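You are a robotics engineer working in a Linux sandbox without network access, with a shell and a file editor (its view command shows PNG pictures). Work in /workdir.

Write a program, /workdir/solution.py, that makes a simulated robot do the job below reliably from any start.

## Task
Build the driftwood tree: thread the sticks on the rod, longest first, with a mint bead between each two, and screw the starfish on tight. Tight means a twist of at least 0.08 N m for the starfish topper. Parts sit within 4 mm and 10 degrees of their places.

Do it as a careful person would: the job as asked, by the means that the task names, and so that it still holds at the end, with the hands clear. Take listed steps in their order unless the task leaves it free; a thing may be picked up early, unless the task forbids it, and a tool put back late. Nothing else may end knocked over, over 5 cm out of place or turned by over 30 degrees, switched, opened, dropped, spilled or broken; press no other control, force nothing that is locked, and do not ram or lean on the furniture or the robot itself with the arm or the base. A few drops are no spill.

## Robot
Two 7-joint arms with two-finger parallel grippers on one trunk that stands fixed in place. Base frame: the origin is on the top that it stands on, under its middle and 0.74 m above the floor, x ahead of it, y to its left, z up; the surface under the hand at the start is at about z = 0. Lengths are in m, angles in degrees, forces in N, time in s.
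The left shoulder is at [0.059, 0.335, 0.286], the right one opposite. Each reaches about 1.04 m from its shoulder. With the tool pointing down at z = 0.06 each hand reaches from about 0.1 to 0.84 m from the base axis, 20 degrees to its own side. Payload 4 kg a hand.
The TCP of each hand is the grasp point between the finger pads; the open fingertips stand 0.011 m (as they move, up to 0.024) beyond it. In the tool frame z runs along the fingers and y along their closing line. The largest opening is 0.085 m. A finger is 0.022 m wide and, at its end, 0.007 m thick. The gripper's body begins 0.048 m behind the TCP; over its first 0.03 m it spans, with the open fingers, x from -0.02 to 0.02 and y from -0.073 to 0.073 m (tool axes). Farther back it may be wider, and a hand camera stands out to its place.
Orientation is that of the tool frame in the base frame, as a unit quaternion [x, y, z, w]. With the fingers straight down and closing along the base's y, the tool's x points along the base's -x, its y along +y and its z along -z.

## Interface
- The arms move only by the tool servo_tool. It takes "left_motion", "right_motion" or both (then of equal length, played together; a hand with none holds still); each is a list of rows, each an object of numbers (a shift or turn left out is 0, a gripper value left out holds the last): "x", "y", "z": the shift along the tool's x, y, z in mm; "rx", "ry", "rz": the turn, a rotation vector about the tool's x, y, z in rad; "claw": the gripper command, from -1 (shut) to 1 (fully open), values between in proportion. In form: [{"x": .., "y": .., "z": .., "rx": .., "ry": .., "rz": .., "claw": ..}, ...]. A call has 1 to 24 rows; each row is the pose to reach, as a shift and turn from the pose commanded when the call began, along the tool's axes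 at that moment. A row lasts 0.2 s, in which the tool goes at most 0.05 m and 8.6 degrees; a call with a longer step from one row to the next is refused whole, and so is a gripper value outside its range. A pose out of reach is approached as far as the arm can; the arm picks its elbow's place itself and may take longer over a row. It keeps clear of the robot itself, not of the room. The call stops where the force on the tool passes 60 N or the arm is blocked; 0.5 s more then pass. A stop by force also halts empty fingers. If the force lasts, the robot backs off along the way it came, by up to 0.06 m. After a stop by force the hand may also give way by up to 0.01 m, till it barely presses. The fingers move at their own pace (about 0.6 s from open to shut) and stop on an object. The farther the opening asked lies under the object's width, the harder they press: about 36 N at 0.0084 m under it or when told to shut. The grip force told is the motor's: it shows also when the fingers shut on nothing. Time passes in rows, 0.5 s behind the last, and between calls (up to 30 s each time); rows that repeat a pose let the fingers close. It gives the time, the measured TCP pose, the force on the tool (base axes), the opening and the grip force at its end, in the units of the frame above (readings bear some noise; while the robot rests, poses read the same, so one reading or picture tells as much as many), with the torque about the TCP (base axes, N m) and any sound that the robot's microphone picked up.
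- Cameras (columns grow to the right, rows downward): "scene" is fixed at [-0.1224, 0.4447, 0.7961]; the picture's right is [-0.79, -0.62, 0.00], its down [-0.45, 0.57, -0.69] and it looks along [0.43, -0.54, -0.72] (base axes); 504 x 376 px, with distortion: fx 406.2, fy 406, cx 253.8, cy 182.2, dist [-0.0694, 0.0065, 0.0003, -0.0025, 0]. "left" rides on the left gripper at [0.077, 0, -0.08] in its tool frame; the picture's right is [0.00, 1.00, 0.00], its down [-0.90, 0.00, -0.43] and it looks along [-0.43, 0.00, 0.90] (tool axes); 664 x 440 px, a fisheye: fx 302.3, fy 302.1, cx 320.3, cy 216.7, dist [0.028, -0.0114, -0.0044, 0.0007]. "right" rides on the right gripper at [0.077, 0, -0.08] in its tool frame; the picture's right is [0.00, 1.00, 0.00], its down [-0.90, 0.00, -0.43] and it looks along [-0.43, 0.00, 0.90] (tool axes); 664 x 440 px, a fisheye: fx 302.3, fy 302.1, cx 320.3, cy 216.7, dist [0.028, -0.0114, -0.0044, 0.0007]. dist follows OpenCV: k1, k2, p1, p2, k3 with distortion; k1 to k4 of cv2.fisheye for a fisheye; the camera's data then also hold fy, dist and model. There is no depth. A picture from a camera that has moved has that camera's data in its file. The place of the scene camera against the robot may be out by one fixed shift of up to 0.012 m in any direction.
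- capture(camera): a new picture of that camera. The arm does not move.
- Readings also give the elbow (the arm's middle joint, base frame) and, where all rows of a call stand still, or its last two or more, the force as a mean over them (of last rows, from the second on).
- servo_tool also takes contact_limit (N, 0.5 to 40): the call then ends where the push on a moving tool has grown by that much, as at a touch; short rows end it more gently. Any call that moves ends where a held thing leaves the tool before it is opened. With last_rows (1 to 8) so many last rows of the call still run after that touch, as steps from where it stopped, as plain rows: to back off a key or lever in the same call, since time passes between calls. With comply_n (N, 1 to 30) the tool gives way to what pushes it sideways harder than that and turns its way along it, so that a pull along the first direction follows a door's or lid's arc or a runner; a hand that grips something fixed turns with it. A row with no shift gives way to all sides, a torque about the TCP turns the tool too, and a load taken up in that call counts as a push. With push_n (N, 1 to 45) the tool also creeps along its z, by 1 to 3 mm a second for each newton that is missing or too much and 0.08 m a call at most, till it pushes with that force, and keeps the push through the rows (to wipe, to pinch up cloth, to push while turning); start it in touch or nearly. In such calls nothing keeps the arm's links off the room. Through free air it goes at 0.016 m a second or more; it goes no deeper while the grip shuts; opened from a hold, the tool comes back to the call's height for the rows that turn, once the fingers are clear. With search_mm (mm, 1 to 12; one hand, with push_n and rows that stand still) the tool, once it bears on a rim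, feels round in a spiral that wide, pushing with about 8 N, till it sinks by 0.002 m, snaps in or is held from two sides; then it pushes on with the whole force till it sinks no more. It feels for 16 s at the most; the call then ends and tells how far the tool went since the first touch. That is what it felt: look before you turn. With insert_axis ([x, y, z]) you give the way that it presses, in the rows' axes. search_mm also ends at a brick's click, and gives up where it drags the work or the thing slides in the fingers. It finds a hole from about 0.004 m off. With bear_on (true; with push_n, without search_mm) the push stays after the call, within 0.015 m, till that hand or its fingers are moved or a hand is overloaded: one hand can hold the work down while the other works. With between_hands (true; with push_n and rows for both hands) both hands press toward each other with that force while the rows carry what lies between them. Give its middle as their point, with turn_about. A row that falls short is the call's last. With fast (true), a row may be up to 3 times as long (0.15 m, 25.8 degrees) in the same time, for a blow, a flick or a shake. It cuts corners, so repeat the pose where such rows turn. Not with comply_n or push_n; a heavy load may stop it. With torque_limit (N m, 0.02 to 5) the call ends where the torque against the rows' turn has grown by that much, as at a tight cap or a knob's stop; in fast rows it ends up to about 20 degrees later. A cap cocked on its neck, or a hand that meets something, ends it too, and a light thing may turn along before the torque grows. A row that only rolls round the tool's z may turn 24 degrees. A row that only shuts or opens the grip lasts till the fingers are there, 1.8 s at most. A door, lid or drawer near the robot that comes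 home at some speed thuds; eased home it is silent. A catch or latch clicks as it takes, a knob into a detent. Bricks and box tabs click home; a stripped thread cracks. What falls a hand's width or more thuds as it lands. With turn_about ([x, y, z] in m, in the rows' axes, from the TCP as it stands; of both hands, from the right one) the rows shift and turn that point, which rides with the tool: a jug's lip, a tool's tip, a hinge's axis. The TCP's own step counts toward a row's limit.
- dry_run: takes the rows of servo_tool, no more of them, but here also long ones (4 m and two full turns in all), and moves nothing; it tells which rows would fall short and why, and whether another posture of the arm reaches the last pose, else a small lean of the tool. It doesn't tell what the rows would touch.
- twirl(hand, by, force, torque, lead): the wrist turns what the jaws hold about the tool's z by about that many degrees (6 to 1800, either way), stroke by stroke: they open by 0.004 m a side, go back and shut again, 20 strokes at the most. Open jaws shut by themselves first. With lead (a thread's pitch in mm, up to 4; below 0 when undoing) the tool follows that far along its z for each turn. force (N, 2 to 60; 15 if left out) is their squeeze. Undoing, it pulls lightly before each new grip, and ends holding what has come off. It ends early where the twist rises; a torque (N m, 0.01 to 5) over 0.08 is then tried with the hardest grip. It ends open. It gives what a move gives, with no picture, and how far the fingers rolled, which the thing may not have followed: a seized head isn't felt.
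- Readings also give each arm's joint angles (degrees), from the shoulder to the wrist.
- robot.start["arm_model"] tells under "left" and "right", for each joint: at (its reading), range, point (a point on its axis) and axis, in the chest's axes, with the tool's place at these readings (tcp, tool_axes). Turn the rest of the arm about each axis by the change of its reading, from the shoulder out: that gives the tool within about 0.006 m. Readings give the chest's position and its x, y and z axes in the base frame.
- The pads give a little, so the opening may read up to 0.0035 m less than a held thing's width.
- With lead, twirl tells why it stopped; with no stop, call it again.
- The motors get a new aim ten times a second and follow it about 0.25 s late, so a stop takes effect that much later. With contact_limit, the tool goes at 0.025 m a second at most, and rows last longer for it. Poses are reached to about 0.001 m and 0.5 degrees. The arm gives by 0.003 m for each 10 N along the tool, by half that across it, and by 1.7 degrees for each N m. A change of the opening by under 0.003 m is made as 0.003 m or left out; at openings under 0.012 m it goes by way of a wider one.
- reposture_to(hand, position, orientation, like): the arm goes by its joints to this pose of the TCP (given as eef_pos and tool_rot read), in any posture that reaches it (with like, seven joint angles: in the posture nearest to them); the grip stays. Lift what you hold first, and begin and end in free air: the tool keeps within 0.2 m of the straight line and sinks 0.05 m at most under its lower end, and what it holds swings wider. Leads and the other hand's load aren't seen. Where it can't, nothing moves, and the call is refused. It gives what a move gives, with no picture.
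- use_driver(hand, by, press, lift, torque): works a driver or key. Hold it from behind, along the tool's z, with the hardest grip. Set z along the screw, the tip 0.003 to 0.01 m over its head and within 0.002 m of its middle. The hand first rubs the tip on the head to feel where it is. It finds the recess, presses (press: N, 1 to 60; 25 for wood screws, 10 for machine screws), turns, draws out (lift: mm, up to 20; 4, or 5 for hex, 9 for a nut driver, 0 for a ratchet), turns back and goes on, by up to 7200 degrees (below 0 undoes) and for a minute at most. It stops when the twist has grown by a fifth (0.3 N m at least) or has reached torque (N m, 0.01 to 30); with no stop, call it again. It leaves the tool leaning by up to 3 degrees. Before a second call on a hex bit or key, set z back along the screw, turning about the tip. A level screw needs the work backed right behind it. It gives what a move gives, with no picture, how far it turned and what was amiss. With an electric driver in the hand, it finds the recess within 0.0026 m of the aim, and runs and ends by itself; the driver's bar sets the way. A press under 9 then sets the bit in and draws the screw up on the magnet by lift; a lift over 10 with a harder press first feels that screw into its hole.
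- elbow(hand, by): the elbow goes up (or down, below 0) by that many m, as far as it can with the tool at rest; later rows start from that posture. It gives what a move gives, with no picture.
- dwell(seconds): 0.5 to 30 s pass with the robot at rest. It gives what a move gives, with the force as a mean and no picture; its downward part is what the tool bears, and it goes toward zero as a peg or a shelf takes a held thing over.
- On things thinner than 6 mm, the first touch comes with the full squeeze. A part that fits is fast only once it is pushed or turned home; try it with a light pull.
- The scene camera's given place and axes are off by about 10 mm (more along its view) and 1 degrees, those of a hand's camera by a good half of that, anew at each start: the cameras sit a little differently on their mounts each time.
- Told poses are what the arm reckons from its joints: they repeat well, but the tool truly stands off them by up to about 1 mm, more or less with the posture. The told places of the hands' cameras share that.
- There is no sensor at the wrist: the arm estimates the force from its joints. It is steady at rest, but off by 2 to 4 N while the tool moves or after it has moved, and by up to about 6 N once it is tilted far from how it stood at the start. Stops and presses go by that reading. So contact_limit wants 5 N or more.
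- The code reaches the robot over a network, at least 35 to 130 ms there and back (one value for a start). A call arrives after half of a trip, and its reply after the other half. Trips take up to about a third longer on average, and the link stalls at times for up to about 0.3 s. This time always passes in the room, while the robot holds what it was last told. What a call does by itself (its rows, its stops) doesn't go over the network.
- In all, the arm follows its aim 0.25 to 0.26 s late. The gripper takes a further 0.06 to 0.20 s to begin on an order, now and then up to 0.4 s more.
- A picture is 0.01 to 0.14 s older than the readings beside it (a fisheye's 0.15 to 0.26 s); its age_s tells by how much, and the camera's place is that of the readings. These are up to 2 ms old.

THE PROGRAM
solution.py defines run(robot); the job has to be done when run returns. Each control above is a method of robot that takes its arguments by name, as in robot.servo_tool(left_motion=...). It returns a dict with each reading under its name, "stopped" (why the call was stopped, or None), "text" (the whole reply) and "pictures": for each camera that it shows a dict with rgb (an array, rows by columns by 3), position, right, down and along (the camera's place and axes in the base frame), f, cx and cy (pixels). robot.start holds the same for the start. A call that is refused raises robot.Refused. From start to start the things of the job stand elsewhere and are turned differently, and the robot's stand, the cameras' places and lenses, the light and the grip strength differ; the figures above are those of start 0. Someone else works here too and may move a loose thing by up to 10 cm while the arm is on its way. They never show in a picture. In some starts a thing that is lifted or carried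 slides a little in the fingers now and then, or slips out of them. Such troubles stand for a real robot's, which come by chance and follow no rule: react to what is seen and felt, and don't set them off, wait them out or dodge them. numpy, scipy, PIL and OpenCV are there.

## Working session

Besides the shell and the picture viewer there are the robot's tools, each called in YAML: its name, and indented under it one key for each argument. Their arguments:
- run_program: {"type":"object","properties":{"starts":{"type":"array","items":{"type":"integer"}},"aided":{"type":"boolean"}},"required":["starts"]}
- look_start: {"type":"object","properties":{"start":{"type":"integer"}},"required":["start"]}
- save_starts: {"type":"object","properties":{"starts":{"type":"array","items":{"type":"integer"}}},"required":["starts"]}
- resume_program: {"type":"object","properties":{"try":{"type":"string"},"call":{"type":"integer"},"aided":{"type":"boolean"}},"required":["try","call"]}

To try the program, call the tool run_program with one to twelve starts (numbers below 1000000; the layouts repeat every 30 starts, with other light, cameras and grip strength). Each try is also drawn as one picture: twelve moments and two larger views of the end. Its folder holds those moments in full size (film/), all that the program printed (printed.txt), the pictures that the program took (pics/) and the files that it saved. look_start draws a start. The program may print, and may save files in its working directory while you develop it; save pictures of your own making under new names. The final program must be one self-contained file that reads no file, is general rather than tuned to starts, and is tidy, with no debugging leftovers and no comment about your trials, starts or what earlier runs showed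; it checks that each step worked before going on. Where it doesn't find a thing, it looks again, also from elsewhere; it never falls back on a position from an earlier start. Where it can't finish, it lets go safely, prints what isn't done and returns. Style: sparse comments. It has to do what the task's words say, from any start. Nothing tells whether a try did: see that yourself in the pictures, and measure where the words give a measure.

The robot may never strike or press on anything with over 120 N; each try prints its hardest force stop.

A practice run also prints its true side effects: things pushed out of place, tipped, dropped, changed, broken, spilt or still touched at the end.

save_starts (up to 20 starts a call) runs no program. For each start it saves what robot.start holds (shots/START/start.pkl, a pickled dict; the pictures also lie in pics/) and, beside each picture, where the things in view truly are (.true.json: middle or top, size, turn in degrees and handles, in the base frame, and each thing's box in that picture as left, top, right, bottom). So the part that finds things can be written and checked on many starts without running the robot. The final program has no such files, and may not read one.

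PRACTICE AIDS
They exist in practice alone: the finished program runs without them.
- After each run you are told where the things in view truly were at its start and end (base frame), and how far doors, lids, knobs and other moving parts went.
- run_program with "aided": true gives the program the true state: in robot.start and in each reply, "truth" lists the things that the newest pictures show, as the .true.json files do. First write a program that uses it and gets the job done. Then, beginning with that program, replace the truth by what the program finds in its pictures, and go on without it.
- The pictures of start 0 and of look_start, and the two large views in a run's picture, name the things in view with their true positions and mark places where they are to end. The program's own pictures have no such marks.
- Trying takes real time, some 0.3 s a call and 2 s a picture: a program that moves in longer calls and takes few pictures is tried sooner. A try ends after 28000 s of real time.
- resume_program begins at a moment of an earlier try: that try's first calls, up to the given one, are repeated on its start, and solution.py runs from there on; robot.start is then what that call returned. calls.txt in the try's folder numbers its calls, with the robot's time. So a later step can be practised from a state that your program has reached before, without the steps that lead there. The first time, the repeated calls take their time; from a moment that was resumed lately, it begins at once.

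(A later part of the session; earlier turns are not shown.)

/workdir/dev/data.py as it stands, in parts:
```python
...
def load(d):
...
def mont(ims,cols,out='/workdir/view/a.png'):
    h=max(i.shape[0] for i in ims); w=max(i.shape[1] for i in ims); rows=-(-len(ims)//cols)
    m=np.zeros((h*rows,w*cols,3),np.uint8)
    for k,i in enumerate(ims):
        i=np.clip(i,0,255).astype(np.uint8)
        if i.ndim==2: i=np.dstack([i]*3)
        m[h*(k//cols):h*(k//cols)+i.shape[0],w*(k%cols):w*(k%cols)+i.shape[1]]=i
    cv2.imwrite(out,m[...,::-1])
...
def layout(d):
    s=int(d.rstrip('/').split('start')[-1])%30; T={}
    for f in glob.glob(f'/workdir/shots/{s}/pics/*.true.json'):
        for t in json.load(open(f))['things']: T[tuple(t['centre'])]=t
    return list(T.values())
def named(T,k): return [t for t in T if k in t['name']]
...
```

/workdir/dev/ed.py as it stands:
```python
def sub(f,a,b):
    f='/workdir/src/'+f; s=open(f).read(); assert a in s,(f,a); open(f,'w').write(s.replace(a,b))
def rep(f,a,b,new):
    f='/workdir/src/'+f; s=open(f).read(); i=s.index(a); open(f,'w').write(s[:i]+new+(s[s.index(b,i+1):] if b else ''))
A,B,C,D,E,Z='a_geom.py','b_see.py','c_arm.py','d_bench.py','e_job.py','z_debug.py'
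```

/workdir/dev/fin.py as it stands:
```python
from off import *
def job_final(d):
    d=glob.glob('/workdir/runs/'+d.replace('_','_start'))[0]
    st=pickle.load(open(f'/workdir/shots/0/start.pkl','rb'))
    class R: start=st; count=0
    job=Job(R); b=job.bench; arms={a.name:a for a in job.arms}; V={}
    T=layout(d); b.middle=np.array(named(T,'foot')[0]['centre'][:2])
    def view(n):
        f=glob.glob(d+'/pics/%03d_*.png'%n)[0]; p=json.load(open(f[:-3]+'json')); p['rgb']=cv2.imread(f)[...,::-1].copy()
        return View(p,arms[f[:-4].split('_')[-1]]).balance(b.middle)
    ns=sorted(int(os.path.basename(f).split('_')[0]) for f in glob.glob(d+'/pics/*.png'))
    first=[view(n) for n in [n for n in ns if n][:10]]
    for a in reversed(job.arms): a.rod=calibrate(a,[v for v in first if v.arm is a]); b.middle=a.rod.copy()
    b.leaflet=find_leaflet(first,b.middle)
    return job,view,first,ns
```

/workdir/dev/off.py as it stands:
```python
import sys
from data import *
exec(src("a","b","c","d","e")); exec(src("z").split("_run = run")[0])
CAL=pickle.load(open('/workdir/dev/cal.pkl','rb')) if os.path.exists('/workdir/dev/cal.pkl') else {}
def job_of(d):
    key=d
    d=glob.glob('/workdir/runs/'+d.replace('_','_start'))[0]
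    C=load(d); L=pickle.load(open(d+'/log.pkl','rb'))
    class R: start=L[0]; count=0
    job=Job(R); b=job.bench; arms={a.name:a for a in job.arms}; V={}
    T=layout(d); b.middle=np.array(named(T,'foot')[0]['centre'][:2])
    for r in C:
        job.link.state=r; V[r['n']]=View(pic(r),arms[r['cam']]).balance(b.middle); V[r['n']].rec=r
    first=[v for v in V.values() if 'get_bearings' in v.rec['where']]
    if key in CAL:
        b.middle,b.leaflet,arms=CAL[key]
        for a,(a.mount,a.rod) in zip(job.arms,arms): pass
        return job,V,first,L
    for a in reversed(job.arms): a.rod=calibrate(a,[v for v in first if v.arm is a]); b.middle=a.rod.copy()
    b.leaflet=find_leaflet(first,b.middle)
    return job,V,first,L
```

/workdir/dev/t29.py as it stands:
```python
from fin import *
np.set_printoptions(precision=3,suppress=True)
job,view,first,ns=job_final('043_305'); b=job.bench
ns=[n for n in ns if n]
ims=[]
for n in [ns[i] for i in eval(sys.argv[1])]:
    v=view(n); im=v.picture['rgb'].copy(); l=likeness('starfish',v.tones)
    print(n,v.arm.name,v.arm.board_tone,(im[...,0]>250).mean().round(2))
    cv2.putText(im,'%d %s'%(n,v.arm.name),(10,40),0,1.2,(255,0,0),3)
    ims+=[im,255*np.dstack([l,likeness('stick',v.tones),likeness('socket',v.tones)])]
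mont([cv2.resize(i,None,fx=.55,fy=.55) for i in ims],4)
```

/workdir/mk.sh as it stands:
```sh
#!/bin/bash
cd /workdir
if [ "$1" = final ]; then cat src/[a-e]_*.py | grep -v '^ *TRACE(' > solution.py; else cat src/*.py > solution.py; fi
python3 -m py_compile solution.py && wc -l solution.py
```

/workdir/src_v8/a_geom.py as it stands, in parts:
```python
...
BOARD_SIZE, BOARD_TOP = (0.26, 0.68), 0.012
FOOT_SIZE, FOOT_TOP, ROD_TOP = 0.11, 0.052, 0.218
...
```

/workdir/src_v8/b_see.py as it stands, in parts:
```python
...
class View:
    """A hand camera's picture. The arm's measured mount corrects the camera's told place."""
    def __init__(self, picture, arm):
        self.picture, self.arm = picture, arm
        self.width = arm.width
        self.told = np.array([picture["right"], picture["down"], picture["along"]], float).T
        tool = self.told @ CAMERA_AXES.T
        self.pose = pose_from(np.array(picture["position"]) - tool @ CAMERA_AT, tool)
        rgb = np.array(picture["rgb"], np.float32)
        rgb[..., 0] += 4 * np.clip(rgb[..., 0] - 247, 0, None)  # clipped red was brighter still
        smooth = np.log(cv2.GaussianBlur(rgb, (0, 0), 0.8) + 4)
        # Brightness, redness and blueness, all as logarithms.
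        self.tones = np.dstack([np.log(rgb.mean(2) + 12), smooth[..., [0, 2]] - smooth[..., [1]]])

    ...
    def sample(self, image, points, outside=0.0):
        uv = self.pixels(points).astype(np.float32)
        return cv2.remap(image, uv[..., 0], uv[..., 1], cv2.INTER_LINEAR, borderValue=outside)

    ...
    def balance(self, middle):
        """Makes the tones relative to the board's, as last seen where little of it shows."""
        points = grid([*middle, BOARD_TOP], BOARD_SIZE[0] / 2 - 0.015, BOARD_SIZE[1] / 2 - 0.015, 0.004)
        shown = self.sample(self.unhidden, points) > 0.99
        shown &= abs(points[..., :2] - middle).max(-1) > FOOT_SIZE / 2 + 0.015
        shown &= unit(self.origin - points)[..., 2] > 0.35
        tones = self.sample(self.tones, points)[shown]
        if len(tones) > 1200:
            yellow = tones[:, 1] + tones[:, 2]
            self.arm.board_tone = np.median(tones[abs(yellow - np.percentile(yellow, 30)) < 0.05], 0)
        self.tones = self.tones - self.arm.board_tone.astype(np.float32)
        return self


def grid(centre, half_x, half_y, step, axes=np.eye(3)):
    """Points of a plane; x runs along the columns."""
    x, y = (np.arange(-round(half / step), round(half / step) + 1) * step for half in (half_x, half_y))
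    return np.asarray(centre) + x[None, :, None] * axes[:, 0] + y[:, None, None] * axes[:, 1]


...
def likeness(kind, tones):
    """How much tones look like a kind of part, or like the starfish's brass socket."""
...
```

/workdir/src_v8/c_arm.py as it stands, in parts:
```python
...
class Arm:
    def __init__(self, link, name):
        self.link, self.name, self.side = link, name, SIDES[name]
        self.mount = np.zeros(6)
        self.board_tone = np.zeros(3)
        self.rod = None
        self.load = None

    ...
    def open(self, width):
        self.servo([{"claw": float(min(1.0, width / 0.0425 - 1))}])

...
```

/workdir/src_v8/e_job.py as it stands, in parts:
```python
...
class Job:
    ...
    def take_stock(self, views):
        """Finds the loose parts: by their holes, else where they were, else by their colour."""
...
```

View /workdir/view/a.png

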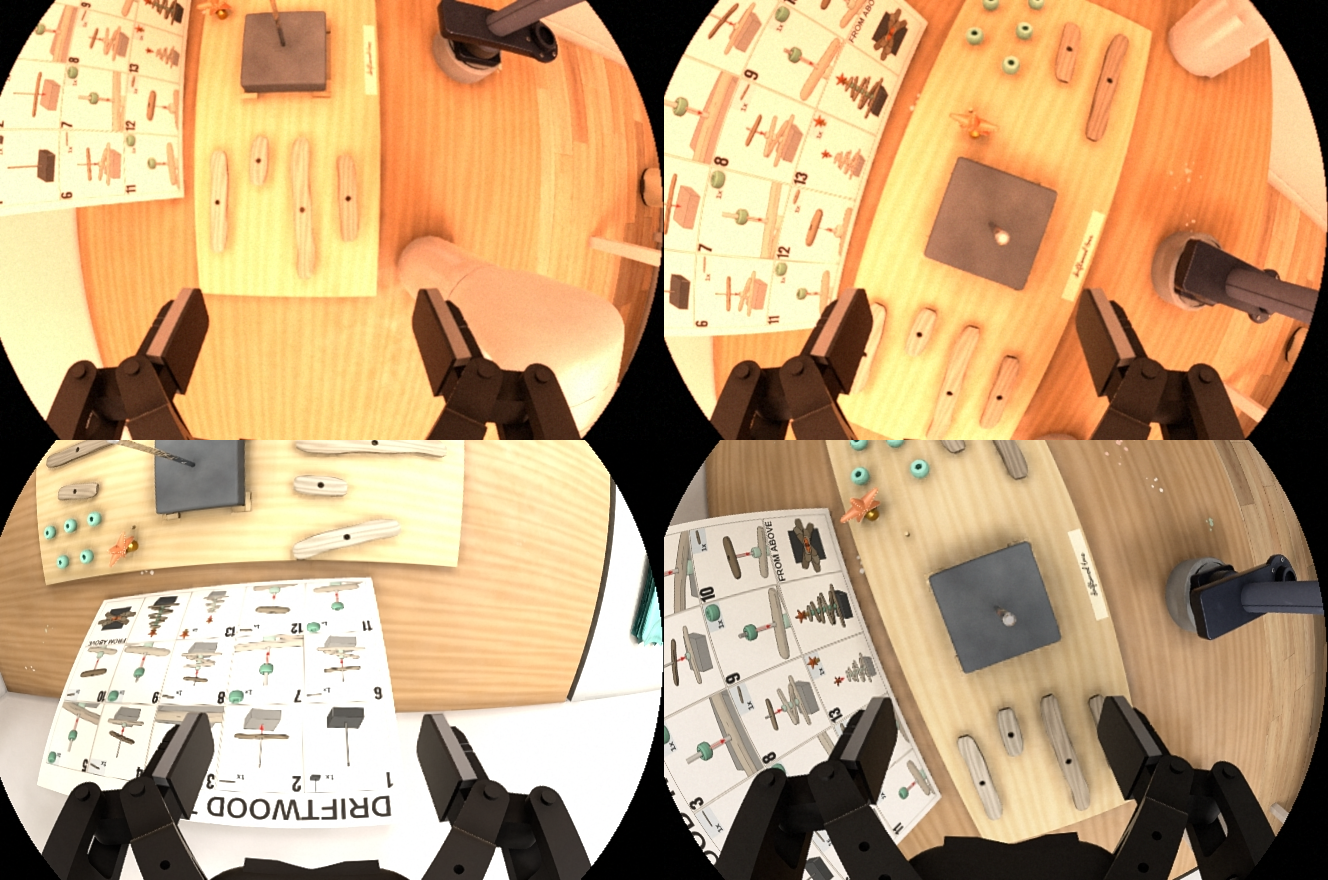

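```bash
cd /workdir/dev; cat > firsts.py <<'E'
from off import *
import re
np.set_printoptions(precision=3,suppress=True,linewidth=200)
ST=pickle.load(open('/workdir/shots/0/start.pkl','rb'))
def runs():
    R={}
    for d in sorted(glob.glob('/workdir/runs/*')):
        if int(os.path.basename(d)[:3])<12: continue
        fs=[f for f in sorted(glob.glob(d+'/pics/*.png'),key=lambda f:int(os.path.basename(f).split('_')[0])) if not os.path.basename(f).startswith('000_')]
        if ''.join(f.split('_')[-1][0] for f in fs[:10])=='lrrrrrllll': R[int(d.split('start')[-1])]=(d,fs)
    return R
def fresh(d):
    class R: start=ST; count=0
    job=Job(R); job.bench.middle=np.array(named(layout(d),'foot')[0]['centre'][:2]); return job
def picture(f):
    p=json.load(open(f[:-3]+'json')); p['rgb']=cv2.imread(f)[...,::-1].copy(); return p
def arm_of(job,f): return job.arms[0 if f.endswith('left.png') else 1]
E
cat > t32.py <<'E'
from firsts import *
rows=[]
for s,(d,fs) in runs().items():
    job=fresh(d); m=job.bench.middle
    for k,f in enumerate(fs[:10]):
        p=picture(f); v=View(p,arm_of(job,f)); rgb=p['rgb'].astype(np.float32)
        slate=np.median(v.sample(v.tones,grid([*m,FOOT_TOP],.04,.04,.004)),(0,1))
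        pts=grid([*m,BOARD_TOP],.11,.32,.004); sh=(v.sample(v.unhidden,pts)>.99)&(abs(pts[...,:2]-m).max(-1)>.07)
        c=(v.sample(rgb,pts)[sh]>247).mean(0)
        v.balance(m); rows.append([s,v.arm.side,k,*c[:2],*v.arm.board_tone,*slate])
np.save('/tmp/rows.npy',rows)
E
timeout 550 python3 t32.py; python3 - <<'E'
import numpy as np
np.set_printoptions(precision=3,suppress=True,linewidth=200)
r=np.load('/tmp/rows.npy'); print(len(r)//10,'starts')
ok=r[:,3]<0.05
dr=r[:,6]-r[:,9]; db=r[:,10]-r[:,7]
print('clip share pct',np.percentile(r[:,3],[50,75,90,95,98,99]))
print('dr',np.percentile(dr[ok],[0,1,5,50,95,99,100])); print('db',np.percentile(db[ok],[0,1,5,50,95,99,100]))
print('k',np.percentile((dr/db)[ok],[0,1,5,50,95,99,100]))
k=np.median((dr/db)[ok]); print('res',np.percentile((dr-k*db)[ok],[0,1,5,50,95,99,100]))
for s,side in sorted({(a,b) for a,b in r[r[:,3]>0.45][:,:2]}):
    q=(r[:,0]==s)&(r[:,1]==side); print(int(s),int(side),'clip',r[q,3].round(2),r[q,4].max().round(2),'err',(dr-k*db)[q].round(2))
E
```

```text
104 starts
clip share pct [0.    0.067 0.256 0.358 0.538 0.663]
dr [0.093 0.108 0.136 0.16  0.178 0.187 0.191]
db [0.258 0.265 0.271 0.29  0.307 0.313 0.363]
k [0.347 0.401 0.491 0.551 0.59  0.613 0.63 ]
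res [-0.055 -0.041 -0.017 -0.     0.011  0.019  0.024]
44 1 clip [0.42 0.29 0.41 0.66 0.36] 0.22 err [0.01 0.   0.   0.02 0.  ]
96 1 clip [0.2  0.35 0.17 0.17 0.54] 0.07 err [-0.   -0.   -0.01 -0.01  0.  ]
102 -1 clip [0.03 0.05 0.48 0.3  0.63] 0.1 err [-0.    0.    0.02  0.    0.02]
102 1 clip [0.62 0.36 0.54 0.66 0.04] 0.16 err [ 0.02  0.01  0.01  0.02 -0.  ]
110 1 clip [0.27 0.01 0.28 0.68 0.35] 0.26 err [0.   0.   0.   0.01 0.  ]
125 -1 clip [0.5  0.35 0.26 0.3  0.63] 0.17 err [0.01 0.01 0.   0.   0.02]
129 1 clip [0.34 0.28 0.22 0.46 0.56] 0.06 err [-0.01 -0.02 -0.02 -0.01  0.  ]
131 -1 clip [0.67 0.02 0.   0.46 0.7 ] 0.27 err [-0.01 -0.    0.   -0.    0.02]
131 1 clip [0.81 0.52 0.25 0.48 0.44] 0.22 err [0.02 0.01 0.   0.01 0.  ]
149 1 clip [0.21 0.35 0.29 0.55 0.57] 0.28 err [0.01 0.01 0.01 0.02 0.02]
304 -1 clip [0.27 0.06 0.43 0.59 0.43] 0.12 err [-0.   -0.01  0.    0.   -0.  ]
305 -1 clip [0.03 0.14 0.36 0.49 0.45] 0.03 err [-0.04 -0.03 -0.02 -0.02 -0.02]
305 1 clip [0.89 0.93 0.93 0.91 0.89] 0.14 err [-0.16 -0.27 -0.22 -0.19 -0.15]
306 1 clip [0.53 0.59 0.36 0.54 0.69] 0.14 err [ 0.01  0.01 -0.    0.01  0.  ]
```

```bash
cd /workdir/dev; cat > /tmp/e.py <<'E'
from ed import *
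sub(B,'''        rgb[..., 0] += 4 * np.clip(rgb[..., 0] - 247, 0, None)  # clipped red was brighter still
''','''        self.clipped = cv2.blur(rgb[..., 0], (3, 3)) > 245
        rgb[..., 0] += 4 * np.clip(rgb[..., 0] - 247, 0, None)  # clipped red was brighter still
''')
sub(B,'''        self.tones = self.tones - self.arm.board_tone.astype(np.float32)
''','''        if self.arm.slate_red is None:
            self.arm.slate_red = np.median(self.sample(self.tones, grid([*middle, FOOT_TOP], 0.04, 0.04, 0.004))[..., 1])
        self.arm.board_tone[1] = max(self.arm.board_tone[1], self.arm.slate_red + 0.13)
        self.tones = self.tones - self.arm.board_tone.astype(np.float32)
        self.tones[self.clipped, 1] = np.maximum(self.tones[self.clipped, 1], -0.05)
''')
sub(C,'''        self.board_tone = np.zeros(3)
''','''        self.board_tone = np.zeros(3)
        self.slate_red = None
''')
E
PYTHONPATH=. python3 /tmp/e.py; timeout 500 python3 t29.py "[0,7,16,17,22,23,24,35]"
```

```text
5 left [ 5.354  0.496 -0.532] 0.64
45 left [ 5.386  0.496 -0.532] 0.62
123 left [ 5.447  0.496 -0.499] 0.69
126 left [ 5.354  0.496 -0.529] 0.63
158 left [ 5.327  0.496 -0.546] 0.45
162 left [ 5.404  0.496 -0.509] 0.62
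171 left [ 5.404  0.496 -0.509] 0.59
236 left [ 5.37   0.496 -0.522] 0.68
```

View /workdir/view/a.png

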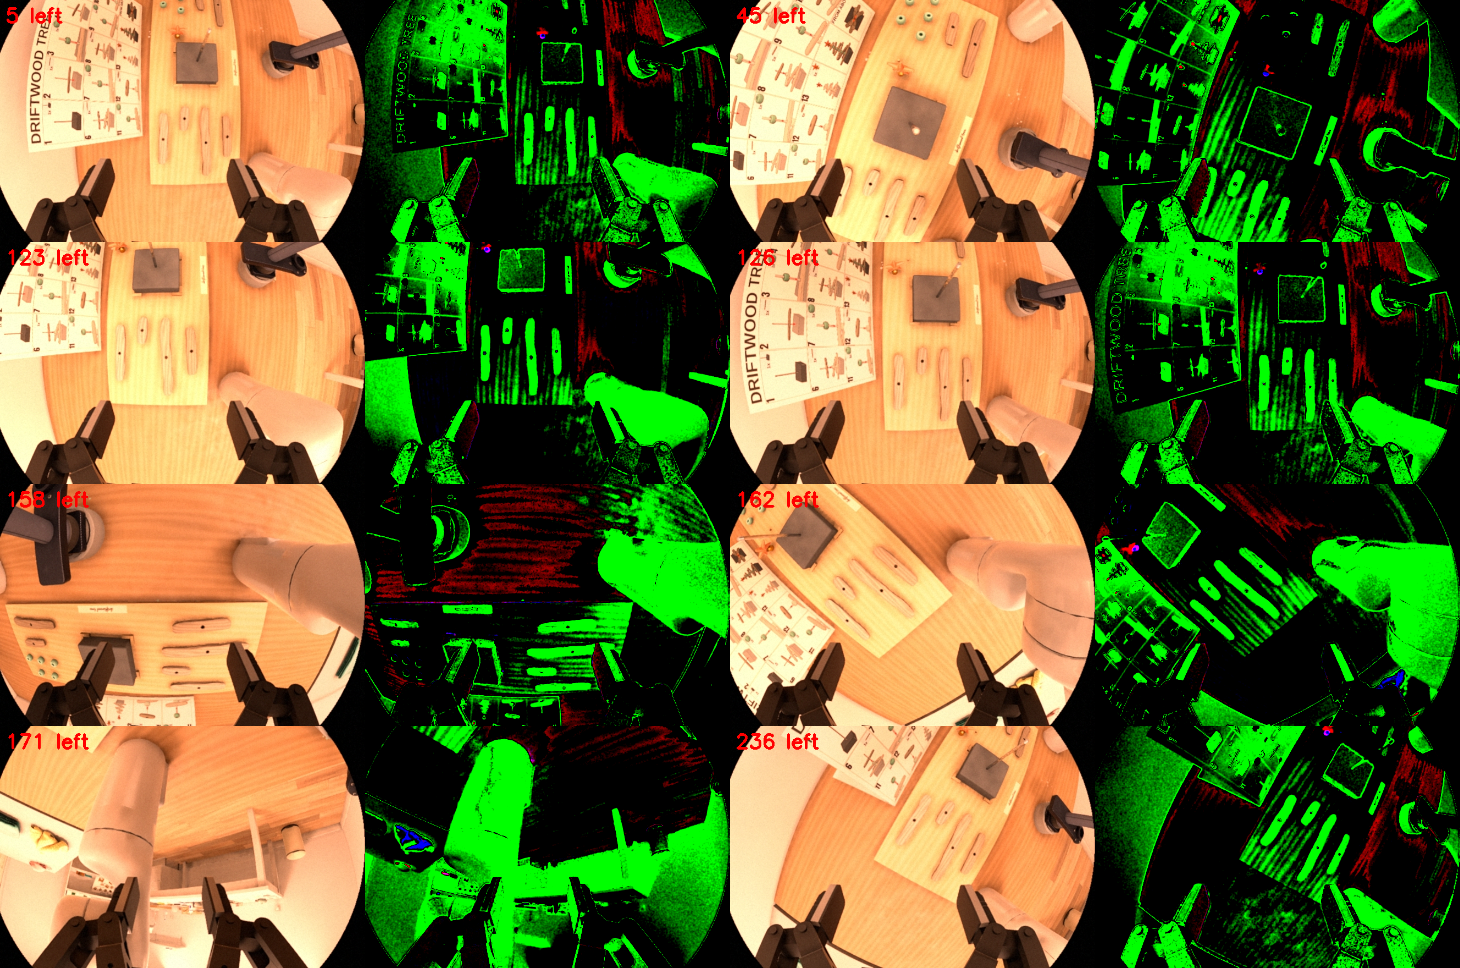

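```bash
cd /workdir/dev; cat > t33.py <<'E'
from fin import *
np.set_printoptions(precision=3,suppress=True)
job,view,first,ns=job_final('043_305'); b=job.bench
print(b.middle,[(a.rod*1000,a.mount*1000) for a in job.arms])
job.take_stock(first)
for group in ([123,126,131,136,140,145],[178,182,188,193,197,202],[232,236,240,247,253,257],[294,301,307,313,317,322],[354,361,365,377,380,387],[424,428,432,437,440,443],[478,484,488,493,497,503]):
    b.loose=[]; job.take_stock([view(n) for n in group])
ims=[]
for n in ns[3:]:
    v=view(n)
    c=np.array([0.319,-0.062,0.044] if n<100 else [0.367,-0.05,0.044])
    if v.arm.side<0 or np.linalg.norm(v.origin-c)>0.34: continue
    pts=grid(c,.05,.05,.0005,np.linalg.svd([c-v.origin])[2][::-1].T)
    if v.sample(v.unhidden,pts).mean()<.9: continue
    t=v.sample(v.tones,pts)
    ims+=[v.sample(v.picture['rgb'],pts),255*np.dstack([likeness('starfish',t),likeness('stick',t),likeness('socket',t)]),128+t[...,2]*500]
mont(ims[:24],6)
E
timeout 570 python3 t33.py
```

```text
[0.267 0.03 ] [(array([266.864,  29.916]), array([ 3.684, -4.325,  0.191,  1.05 , 10.35 , -0.41 ])), (array([267.865,  29.344]), array([-2.471,  2.919, -2.179, -9.602, -8.969,  0.01 ]))]
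  fit starfish [317.8 -62.4  44. ] [2. 0. 0.] True misfit 0.50
  #0 stock bea22(39,-185) bea22(94,-210) bea22(39,-240) bea22(94,-270) bea22(39,-295) sta54(50,-92,T0) sti65(33,149) sti90(-20,-235) sti115(-84,199) sti140(90,204) sti165(-79,-215) sti190(-24,214)
  fit starfish [366.6 -50.3  44. ] [17.  0.  0.] True misfit 0.53
  #0 stock bea22(40,-184) bea22(40,-240) bea22(95,-210) bea22(95,-270) bea22(40,-295) sta54(99,-80,T0) sti65(32,149) sti90(-19,-235) sti115(-84,199) sti140(89,204) sti165(-79,-215) sti190(-24,214)
  fit starfish [366.8 -50.3  44. ] [16.  0.  0.] True misfit 0.33
  #0 stock bea22(40,-185) bea22(95,-210) bea22(40,-240) bea22(95,-270) bea22(40,-295) sta54(99,-80) sti65(33,149) sti90(-19,-235) sti115(-83,199) sti140(90,204) sti165(-79,-215) sti190(-24,214)
  fit starfish [366.8 -50.4  44. ] [16.  0.  0.] True misfit 0.32
  #0 stock bea22(39,-185) bea22(40,-240) bea22(95,-210) bea22(40,-295) bea22(94,-270) sta54(99,-80) sti65(33,149) sti90(-20,-235) sti115(-84,199) sti140(90,205) sti165(-79,-215) sti190(-24,214)
  fit starfish [366.8 -50.5  44. ] [16.  0.  0.] True misfit 0.62
  #0 stock bea22(40,-185) bea22(95,-210) bea22(40,-240) bea22(95,-270) bea22(39,-295) sta54(99,-80,T0) sti65(33,150) sti90(-19,-235) sti115(-84,199) sti140(89,204) sti165(-79,-215) sti190(-24,214)
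  fit starfish [366.8 -50.2  44. ] [15.  0.  0.] True misfit 0.63
  #0 stock bea22(40,-185) bea22(95,-210) bea22(40,-240) bea22(95,-270) bea22(39,-295) sta54(99,-80,T0) sti65(33,149) sti90(-19,-235) sti115(-84,199) sti140(90,205) sti165(-79,-215) sti190(-24,215)
  fit starfish [366.6 -50.2  44. ] [16.  0.  0.] True misfit 0.44
  #0 stock bea22(40,-185) bea22(39,-240) bea22(95,-210) bea22(95,-270) bea22(39,-295) sta54(99,-80,T0) sti65(33,149) sti90(-20,-235) sti115(-85,199) sti140(90,204) sti165(-79,-215) sti190(-24,214)
  fit starfish [366.7 -50.3  44. ] [16.  0.  0.] True misfit 0.56
  #0 stock bea22(39,-185) bea22(39,-240) bea22(94,-210) bea22(39,-295) bea22(95,-270) sta54(99,-80,T0) sti65(33,149) sti90(-19,-235) sti115(-84,199) sti140(90,204) sti165(-79,-215) sti190(-24,214)
```

View /workdir/view/a.png

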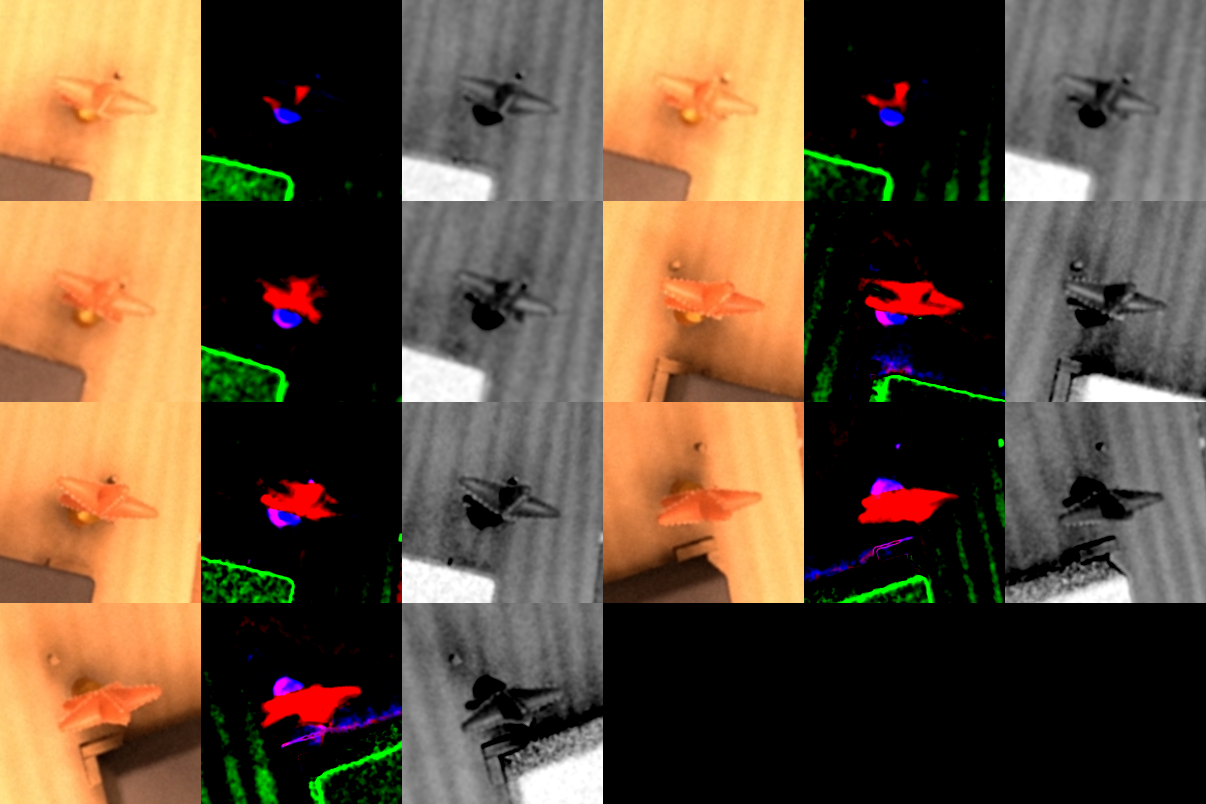

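save_starts:
  starts: [1020,1021,1022,1023,1024,1025,1026,1027,1028,1029,1030,1031,1032,1033,1034,1035,1036,1037,1038,1039]

```text
shots/1020: start.pkl, pics/000_scene.true.json, pics/000_right.true.json, pics/000_left.true.json
shots/1021: start.pkl, pics/000_scene.true.json, pics/000_right.true.json, pics/000_left.true.json
shots/1022: start.pkl, pics/000_scene.true.json, pics/000_right.true.json, pics/000_left.true.json
shots/1023: start.pkl, pics/000_scene.true.json, pics/000_right.true.json, pics/000_left.true.json
shots/1024: start.pkl, pics/000_scene.true.json, pics/000_right.true.json, pics/000_left.true.json
shots/1025: start.pkl, pics/000_scene.true.json, pics/000_right.true.json, pics/000_left.true.json
shots/1026: start.pkl, pics/000_scene.true.json, pics/000_right.true.json, pics/000_left.true.json
shots/1027: start.pkl, pics/000_scene.true.json, pics/000_right.true.json, pics/000_left.true.json
shots/1028: start.pkl, pics/000_scene.true.json, pics/000_right.true.json, pics/000_left.true.json
shots/1029: start.pkl, pics/000_scene.true.json, pics/000_right.true.json, pics/000_left.true.json
shots/1030: start.pkl, pics/000_scene.true.json, pics/000_right.true.json, pics/000_left.true.json
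shots/1031: start.pkl, pics/000_scene.true.json, pics/000_right.true.json, pics/000_left.true.json
shots/1032: start.pkl, pics/000_scene.true.json, pics/000_right.true.json, pics/000_left.true.json
shots/1033: start.pkl, pics/000_scene.true.json, pics/000_right.true.json, pics/000_left.true.json
shots/1034: start.pkl, pics/000_scene.true.json, pics/000_right.true.json, pics/000_left.true.json
shots/1035: start.pkl, pics/000_scene.true.json, pics/000_right.true.json, pics/000_left.true.json
shots/1036: start.pkl, pics/000_scene.true.json, pics/000_right.true.json, pics/000_left.true.json
shots/1037: start.pkl, pics/000_scene.true.json, pics/000_right.true.json, pics/000_left.true.json
shots/1038: start.pkl, pics/000_scene.true.json, pics/000_right.true.json, pics/000_left.true.json
shots/1039: start.pkl, pics/000_scene.true.json, pics/000_right.true.json, pics/000_left.true.json
```

save_starts:
  starts: [1040,1041,1042,1043,1044,1045,1046,1047,1048,1049,1050,1051,1052,1053,1054,1055,1056,1057,1058,1059]

```text
shots/1040: start.pkl, pics/000_scene.true.json, pics/000_right.true.json, pics/000_left.true.json
shots/1041: start.pkl, pics/000_scene.true.json, pics/000_right.true.json, pics/000_left.true.json
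shots/1042: start.pkl, pics/000_scene.true.json, pics/000_right.true.json, pics/000_left.true.json
shots/1043: start.pkl, pics/000_scene.true.json, pics/000_right.true.json, pics/000_left.true.json
shots/1044: start.pkl, pics/000_scene.true.json, pics/000_right.true.json, pics/000_left.true.json
shots/1045: start.pkl, pics/000_scene.true.json, pics/000_right.true.json, pics/000_left.true.json
shots/1046: start.pkl, pics/000_scene.true.json, pics/000_right.true.json, pics/000_left.true.json
shots/1047: start.pkl, pics/000_scene.true.json, pics/000_right.true.json, pics/000_left.true.json
shots/1048: start.pkl, pics/000_scene.true.json, pics/000_right.true.json, pics/000_left.true.json
shots/1049: start.pkl, pics/000_scene.true.json, pics/000_right.true.json, pics/000_left.true.json
shots/1050: start.pkl, pics/000_scene.true.json, pics/000_right.true.json, pics/000_left.true.json
shots/1051: start.pkl, pics/000_scene.true.json, pics/000_right.true.json, pics/000_left.true.json
shots/1052: start.pkl, pics/000_scene.true.json, pics/000_right.true.json, pics/000_left.true.json
shots/1053: start.pkl, pics/000_scene.true.json, pics/000_right.true.json, pics/000_left.true.json
shots/1054: start.pkl, pics/000_scene.true.json, pics/000_right.true.json, pics/000_left.true.json
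shots/1055: start.pkl, pics/000_scene.true.json, pics/000_right.true.json, pics/000_left.true.json
shots/1056: start.pkl, pics/000_scene.true.json, pics/000_right.true.json, pics/000_left.true.json
shots/1057: start.pkl, pics/000_scene.true.json, pics/000_right.true.json, pics/000_left.true.json
shots/1058: start.pkl, pics/000_scene.true.json, pics/000_right.true.json, pics/000_left.true.json
shots/1059: start.pkl, pics/000_scene.true.json, pics/000_right.true.json, pics/000_left.true.json
```

save_starts:
  starts: [1060,1061,1062,1063,1064,1065,1066,1067,1068,1069,1070,1071,1072,1073,1074,1075,1076,1077,1078,1079]

```text
shots/1060: start.pkl, pics/000_scene.true.json, pics/000_right.true.json, pics/000_left.true.json
shots/1061: start.pkl, pics/000_scene.true.json, pics/000_right.true.json, pics/000_left.true.json
shots/1062: start.pkl, pics/000_scene.true.json, pics/000_right.true.json, pics/000_left.true.json
shots/1063: start.pkl, pics/000_scene.true.json, pics/000_right.true.json, pics/000_left.true.json
shots/1064: start.pkl, pics/000_scene.true.json, pics/000_right.true.json, pics/000_left.true.json
shots/1065: start.pkl, pics/000_scene.true.json, pics/000_right.true.json, pics/000_left.true.json
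shots/1066: start.pkl, pics/000_scene.true.json, pics/000_right.true.json, pics/000_left.true.json
shots/1067: start.pkl, pics/000_scene.true.json, pics/000_right.true.json, pics/000_left.true.json
shots/1068: start.pkl, pics/000_scene.true.json, pics/000_right.true.json, pics/000_left.true.json
shots/1069: start.pkl, pics/000_scene.true.json, pics/000_right.true.json, pics/000_left.true.json
shots/1070: start.pkl, pics/000_scene.true.json, pics/000_right.true.json, pics/000_left.true.json
shots/1071: start.pkl, pics/000_scene.true.json, pics/000_right.true.json, pics/000_left.true.json
shots/1072: start.pkl, pics/000_scene.true.json, pics/000_right.true.json, pics/000_left.true.json
shots/1073: start.pkl, pics/000_scene.true.json, pics/000_right.true.json, pics/000_left.true.json
shots/1074: start.pkl, pics/000_scene.true.json, pics/000_right.true.json, pics/000_left.true.json
shots/1075: start.pkl, pics/000_scene.true.json, pics/000_right.true.json, pics/000_left.true.json
shots/1076: start.pkl, pics/000_scene.true.json, pics/000_right.true.json, pics/000_left.true.json
shots/1077: start.pkl, pics/000_scene.true.json, pics/000_right.true.json, pics/000_left.true.json
shots/1078: start.pkl, pics/000_scene.true.json, pics/000_right.true.json, pics/000_left.true.json
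shots/1079: start.pkl, pics/000_scene.true.json, pics/000_right.true.json, pics/000_left.true.json
```

save_starts:
  starts: [1080,1081,1082,1083,1084,1085,1086,1087,1088,1089,1090,1091,1092,1093,1094,1095,1096,1097,1098,1099]

```text
shots/1080: start.pkl, pics/000_scene.true.json, pics/000_right.true.json, pics/000_left.true.json
shots/1081: start.pkl, pics/000_scene.true.json, pics/000_right.true.json, pics/000_left.true.json
shots/1082: start.pkl, pics/000_scene.true.json, pics/000_right.true.json, pics/000_left.true.json
shots/1083: start.pkl, pics/000_scene.true.json, pics/000_right.true.json, pics/000_left.true.json
shots/1084: start.pkl, pics/000_scene.true.json, pics/000_right.true.json, pics/000_left.true.json
shots/1085: start.pkl, pics/000_scene.true.json, pics/000_right.true.json, pics/000_left.true.json
shots/1086: start.pkl, pics/000_scene.true.json, pics/000_right.true.json, pics/000_left.true.json
shots/1087: start.pkl, pics/000_scene.true.json, pics/000_right.true.json, pics/000_left.true.json
shots/1088: start.pkl, pics/000_scene.true.json, pics/000_right.true.json, pics/000_left.true.json
shots/1089: start.pkl, pics/000_scene.true.json, pics/000_right.true.json, pics/000_left.true.json
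shots/1090: start.pkl, pics/000_scene.true.json, pics/000_right.true.json, pics/000_left.true.json
shots/1091: start.pkl, pics/000_scene.true.json, pics/000_right.true.json, pics/000_left.true.json
shots/1092: start.pkl, pics/000_scene.true.json, pics/000_right.true.json, pics/000_left.true.json
shots/1093: start.pkl, pics/000_scene.true.json, pics/000_right.true.json, pics/000_left.true.json
shots/1094: start.pkl, pics/000_scene.true.json, pics/000_right.true.json, pics/000_left.true.json
shots/1095: start.pkl, pics/000_scene.true.json, pics/000_right.true.json, pics/000_left.true.json
shots/1096: start.pkl, pics/000_scene.true.json, pics/000_right.true.json, pics/000_left.true.json
shots/1097: start.pkl, pics/000_scene.true.json, pics/000_right.true.json, pics/000_left.true.json
shots/1098: start.pkl, pics/000_scene.true.json, pics/000_right.true.json, pics/000_left.true.json
shots/1099: start.pkl, pics/000_scene.true.json, pics/000_right.true.json, pics/000_left.true.json
```

save_starts:
  starts: [1100,1101,1102,1103,1104,1105,1106,1107,1108,1109,1110,1111,1112,1113,1114,1115,1116,1117,1118,1119]

```text
shots/1100: start.pkl, pics/000_scene.true.json, pics/000_right.true.json, pics/000_left.true.json
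shots/1101: start.pkl, pics/000_scene.true.json, pics/000_right.true.json, pics/000_left.true.json
shots/1102: start.pkl, pics/000_scene.true.json, pics/000_right.true.json, pics/000_left.true.json
shots/1103: start.pkl, pics/000_scene.true.json, pics/000_right.true.json, pics/000_left.true.json
shots/1104: start.pkl, pics/000_scene.true.json, pics/000_right.true.json, pics/000_left.true.json
shots/1105: start.pkl, pics/000_scene.true.json, pics/000_right.true.json, pics/000_left.true.json
shots/1106: start.pkl, pics/000_scene.true.json, pics/000_right.true.json, pics/000_left.true.json
shots/1107: start.pkl, pics/000_scene.true.json, pics/000_right.true.json, pics/000_left.true.json
shots/1108: start.pkl, pics/000_scene.true.json, pics/000_right.true.json, pics/000_left.true.json
shots/1109: start.pkl, pics/000_scene.true.json, pics/000_right.true.json, pics/000_left.true.json
shots/1110: start.pkl, pics/000_scene.true.json, pics/000_right.true.json, pics/000_left.true.json
shots/1111: start.pkl, pics/000_scene.true.json, pics/000_right.true.json, pics/000_left.true.json
shots/1112: start.pkl, pics/000_scene.true.json, pics/000_right.true.json, pics/000_left.true.json
shots/1113: start.pkl, pics/000_scene.true.json, pics/000_right.true.json, pics/000_left.true.json
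shots/1114: start.pkl, pics/000_scene.true.json, pics/000_right.true.json, pics/000_left.true.json
shots/1115: start.pkl, pics/000_scene.true.json, pics/000_right.true.json, pics/000_left.true.json
shots/1116: start.pkl, pics/000_scene.true.json, pics/000_right.true.json, pics/000_left.true.json
shots/1117: start.pkl, pics/000_scene.true.json, pics/000_right.true.json, pics/000_left.true.json
shots/1118: start.pkl, pics/000_scene.true.json, pics/000_right.true.json, pics/000_left.true.json
shots/1119: start.pkl, pics/000_scene.true.json, pics/000_right.true.json, pics/000_left.true.json
```

save_starts:
  starts: [1120,1121,1122,1123,1124,1125,1126,1127,1128,1129,1130,1131,1132,1133,1134,1135,1136,1137,1138,1139]

```text
shots/1120: start.pkl, pics/000_scene.true.json, pics/000_right.true.json, pics/000_left.true.json
shots/1121: start.pkl, pics/000_scene.true.json, pics/000_right.true.json, pics/000_left.true.json
shots/1122: start.pkl, pics/000_scene.true.json, pics/000_right.true.json, pics/000_left.true.json
shots/1123: start.pkl, pics/000_scene.true.json, pics/000_right.true.json, pics/000_left.true.json
shots/1124: start.pkl, pics/000_scene.true.json, pics/000_right.true.json, pics/000_left.true.json
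shots/1125: start.pkl, pics/000_scene.true.json, pics/000_right.true.json, pics/000_left.true.json
shots/1126: start.pkl, pics/000_scene.true.json, pics/000_right.true.json, pics/000_left.true.json
shots/1127: start.pkl, pics/000_scene.true.json, pics/000_right.true.json, pics/000_left.true.json
shots/1128: start.pkl, pics/000_scene.true.json, pics/000_right.true.json, pics/000_left.true.json
shots/1129: start.pkl, pics/000_scene.true.json, pics/000_right.true.json, pics/000_left.true.json
shots/1130: start.pkl, pics/000_scene.true.json, pics/000_right.true.json, pics/000_left.true.json
shots/1131: start.pkl, pics/000_scene.true.json, pics/000_right.true.json, pics/000_left.true.json
shots/1132: start.pkl, pics/000_scene.true.json, pics/000_right.true.json, pics/000_left.true.json
shots/1133: start.pkl, pics/000_scene.true.json, pics/000_right.true.json, pics/000_left.true.json
shots/1134: start.pkl, pics/000_scene.true.json, pics/000_right.true.json, pics/000_left.true.json
shots/1135: start.pkl, pics/000_scene.true.json, pics/000_right.true.json, pics/000_left.true.json
shots/1136: start.pkl, pics/000_scene.true.json, pics/000_right.true.json, pics/000_left.true.json
shots/1137: start.pkl, pics/000_scene.true.json, pics/000_right.true.json, pics/000_left.true.json
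shots/1138: start.pkl, pics/000_scene.true.json, pics/000_right.true.json, pics/000_left.true.json
shots/1139: start.pkl, pics/000_scene.true.json, pics/000_right.true.json, pics/000_left.true.json
```

save_starts:
  starts: [1140,1141,1142,1143,1144,1145,1146,1147,1148,1149,1150,1151,1152,1153,1154,1155,1156,1157,1158,1159]

```text
shots/1140: start.pkl, pics/000_scene.true.json, pics/000_right.true.json, pics/000_left.true.json
shots/1141: start.pkl, pics/000_scene.true.json, pics/000_right.true.json, pics/000_left.true.json
shots/1142: start.pkl, pics/000_scene.true.json, pics/000_right.true.json, pics/000_left.true.json
shots/1143: start.pkl, pics/000_scene.true.json, pics/000_right.true.json, pics/000_left.true.json
shots/1144: start.pkl, pics/000_scene.true.json, pics/000_right.true.json, pics/000_left.true.json
shots/1145: start.pkl, pics/000_scene.true.json, pics/000_right.true.json, pics/000_left.true.json
shots/1146: start.pkl, pics/000_scene.true.json, pics/000_right.true.json, pics/000_left.true.json
shots/1147: start.pkl, pics/000_scene.true.json, pics/000_right.true.json, pics/000_left.true.json
shots/1148: start.pkl, pics/000_scene.true.json, pics/000_right.true.json, pics/000_left.true.json
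shots/1149: start.pkl, pics/000_scene.true.json, pics/000_right.true.json, pics/000_left.true.json
shots/1150: start.pkl, pics/000_scene.true.json, pics/000_right.true.json, pics/000_left.true.json
shots/1151: start.pkl, pics/000_scene.true.json, pics/000_right.true.json, pics/000_left.true.json
shots/1152: start.pkl, pics/000_scene.true.json, pics/000_right.true.json, pics/000_left.true.json
shots/1153: start.pkl, pics/000_scene.true.json, pics/000_right.true.json, pics/000_left.true.json
shots/1154: start.pkl, pics/000_scene.true.json, pics/000_right.true.json, pics/000_left.true.json
shots/1155: start.pkl, pics/000_scene.true.json, pics/000_right.true.json, pics/000_left.true.json
shots/1156: start.pkl, pics/000_scene.true.json, pics/000_right.true.json, pics/000_left.true.json
shots/1157: start.pkl, pics/000_scene.true.json, pics/000_right.true.json, pics/000_left.true.json
shots/1158: start.pkl, pics/000_scene.true.json, pics/000_right.true.json, pics/000_left.true.json
shots/1159: start.pkl, pics/000_scene.true.json, pics/000_right.true.json, pics/000_left.true.json
```

```bash
cd /workdir/dev; cat > t34.py <<'E'
from firsts import *
rows=[]
fs=glob.glob('/workdir/shots/*/pics/000_[lr]*.png')+[f for s,(d,_) in runs().items() if s>29 for f in glob.glob(d+'/pics/000_[lr]*.png')]
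for f in fs:
    s=int(re.search(r'(?:start|shots/)(\d+)/',f).group(1)); job=fresh('start%d'%s); m=job.bench.middle
    p=picture(f); v=View(p,arm_of(job,f)); rgb=p['rgb'].astype(np.float32)
    pts=grid([*m,BOARD_TOP],.11,.32,.004); sh=(v.sample(v.unhidden,pts)>.99)&(abs(pts[...,:2]-m).max(-1)>.07)
    if sh.sum()<100: continue
    b=v.sample(rgb,pts)[sh]
    fing=np.log(rgb[395:435,170:480].mean((0,1))+4)
    g=rgb[...,1]; noise=np.median(abs(g-cv2.medianBlur(g,3))[50:300,150:500]+0.0) ; noise=abs(g-cv2.GaussianBlur(g,(0,0),1))[50:300,150:500]; noise=np.median(noise)
    rows.append([s,v.arm.side,*(b>247).mean(0)[:2],*np.median(b,0),noise])
r=np.array(rows); print(len(r))
red=np.log(r[:,4]/r[:,5]); blue=np.log(r[:,6]/r[:,5]); r=np.c_[r,red,blue]
np.set_printoptions(precision=2)
for name,key,n in (('clip',-r[:,2],9),('gclip',-r[:,3],3),('dark',r[:,5],3),('lowred',red+r[:,2],3),('hired',-red,3),('hiblue',-blue,3),('lowblue',blue,3),('noise',-r[:,7]/r[:,5],3)):
    print(name); print(r[np.argsort(key)[:n]])
E
timeout 550 python3 t34.py
```

```text
588
clip
[[1079.     -1.      0.94    0.89  254.76  254.69  231.12    0.58    0.     -0.1 ]
 [ 305.      1.      0.79    0.    253.91  176.2   100.61    1.64    0.37   -0.56]
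 [1008.     -1.      0.79    0.23  254.3   234.29  164.41    0.88    0.08   -0.35]
 [ 131.     -1.      0.78    0.64  254.07  253.08  207.72    1.05    0.     -0.2 ]
 [1114.      1.      0.73    0.31  253.63  233.51  169.19    1.11    0.08   -0.32]
 [ 139.      1.      0.7     0.08  253.68  224.74  169.04    1.25    0.12   -0.28]
 [1044.      1.      0.68    0.31  254.    234.08  183.06    0.78    0.08   -0.25]
 [1152.      1.      0.66    0.3   253.44  234.57  181.5     1.05    0.08   -0.26]
 [   7.      1.      0.66    0.3   253.96  230.43  171.75    0.74    0.1    -0.29]]
gclip
[[1079.     -1.      0.94    0.89  254.76  254.69  231.12    0.58    0.     -0.1 ]
 [ 131.     -1.      0.78    0.64  254.07  253.08  207.72    1.05    0.     -0.2 ]
 [1114.      1.      0.73    0.31  253.63  233.51  169.19    1.11    0.08   -0.32]]
dark
[[1110.      1.      0.      0.    128.69  108.48   80.98    1.1     0.17   -0.29]
 [ 128.      1.      0.      0.    143.76  124.38   89.46    1.74    0.14   -0.33]
 [ 151.      1.      0.      0.    142.84  125.22   93.63    0.81    0.13   -0.29]]
lowred
[[1113.     -1.      0.      0.    180.06  181.84  148.29    1.42   -0.01   -0.2 ]
 [1120.     -1.      0.      0.04  207.25  208.34  171.94    1.08   -0.01   -0.19]
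 [  73.     -1.      0.      0.    174.34  167.99  132.8     0.77    0.04   -0.24]]
hired
[[ 305.      1.      0.79    0.    253.91  176.2   100.61    1.64    0.37   -0.56]
 [1071.      1.      0.      0.    203.78  148.57   96.49    0.99    0.32   -0.43]
 [ 311.     -1.      0.      0.    186.01  144.25  100.88    0.72    0.25   -0.36]]
hiblue
[[1079.     -1.      0.94    0.89  254.76  254.69  231.12    0.58    0.     -0.1 ]
 [ 132.     -1.      0.17    0.    230.03  207.3   177.76    1.26    0.1    -0.15]
 [1030.      1.      0.      0.    197.    183.7   152.53    0.73    0.07   -0.19]]
lowblue
[[ 305.      1.      0.79    0.    253.91  176.2   100.61    1.64    0.37   -0.56]
 [1071.      1.      0.      0.    203.78  148.57   96.49    0.99    0.32   -0.43]
 [ 309.      1.      0.      0.    182.85  152.47   99.82    1.59    0.18   -0.42]]
noise
[[ 128.      1.      0.      0.    143.76  124.38   89.46    1.74    0.14   -0.33]
 [ 156.      1.      0.      0.    168.83  152.47  123.38    1.99    0.1    -0.21]
 [1027.      1.      0.      0.    159.02  133.43   91.34    1.74    0.18   -0.38]]
```

```bash
cd /workdir/dev; cat > /tmp/e.py <<'E'
from ed import *
sub(B,'''        if self.arm.slate_red is None:
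            self.arm.slate_red = np.median(self.sample(self.tones, grid([*middle, FOOT_TOP], 0.04, 0.04, 0.004))[..., 1])
        self.arm.board_tone[1] = max(self.arm.board_tone[1], self.arm.slate_red + 0.13)
''','''        if self.arm.slate_tone is None:
            slate = grid([*middle, FOOT_TOP], 0.04, 0.04, 0.004)
            self.arm.slate_tone = np.median(self.sample(self.tones, slate), (0, 1))
        # Clipping hides how red wood is; the dark slate is never clipped and tells the least that it can be.
        self.arm.board_tone[1] = max(self.arm.board_tone[1], self.arm.slate_tone[1] + 0.13)
''')
sub(C,'self.slate_red = None','self.slate_tone = None')
E
PYTHONPATH=. python3 /tmp/e.py; cd ..; ./mk.sh; grep -n "slate_" solution.py
```

```text
1780 solution.py
311:        if self.arm.slate_tone is None:
313:            self.arm.slate_tone = np.median(self.sample(self.tones, slate), (0, 1))
315:        self.arm.board_tone[1] = max(self.arm.board_tone[1], self.arm.slate_tone[1] + 0.13)
754:        self.slate_tone = None
```

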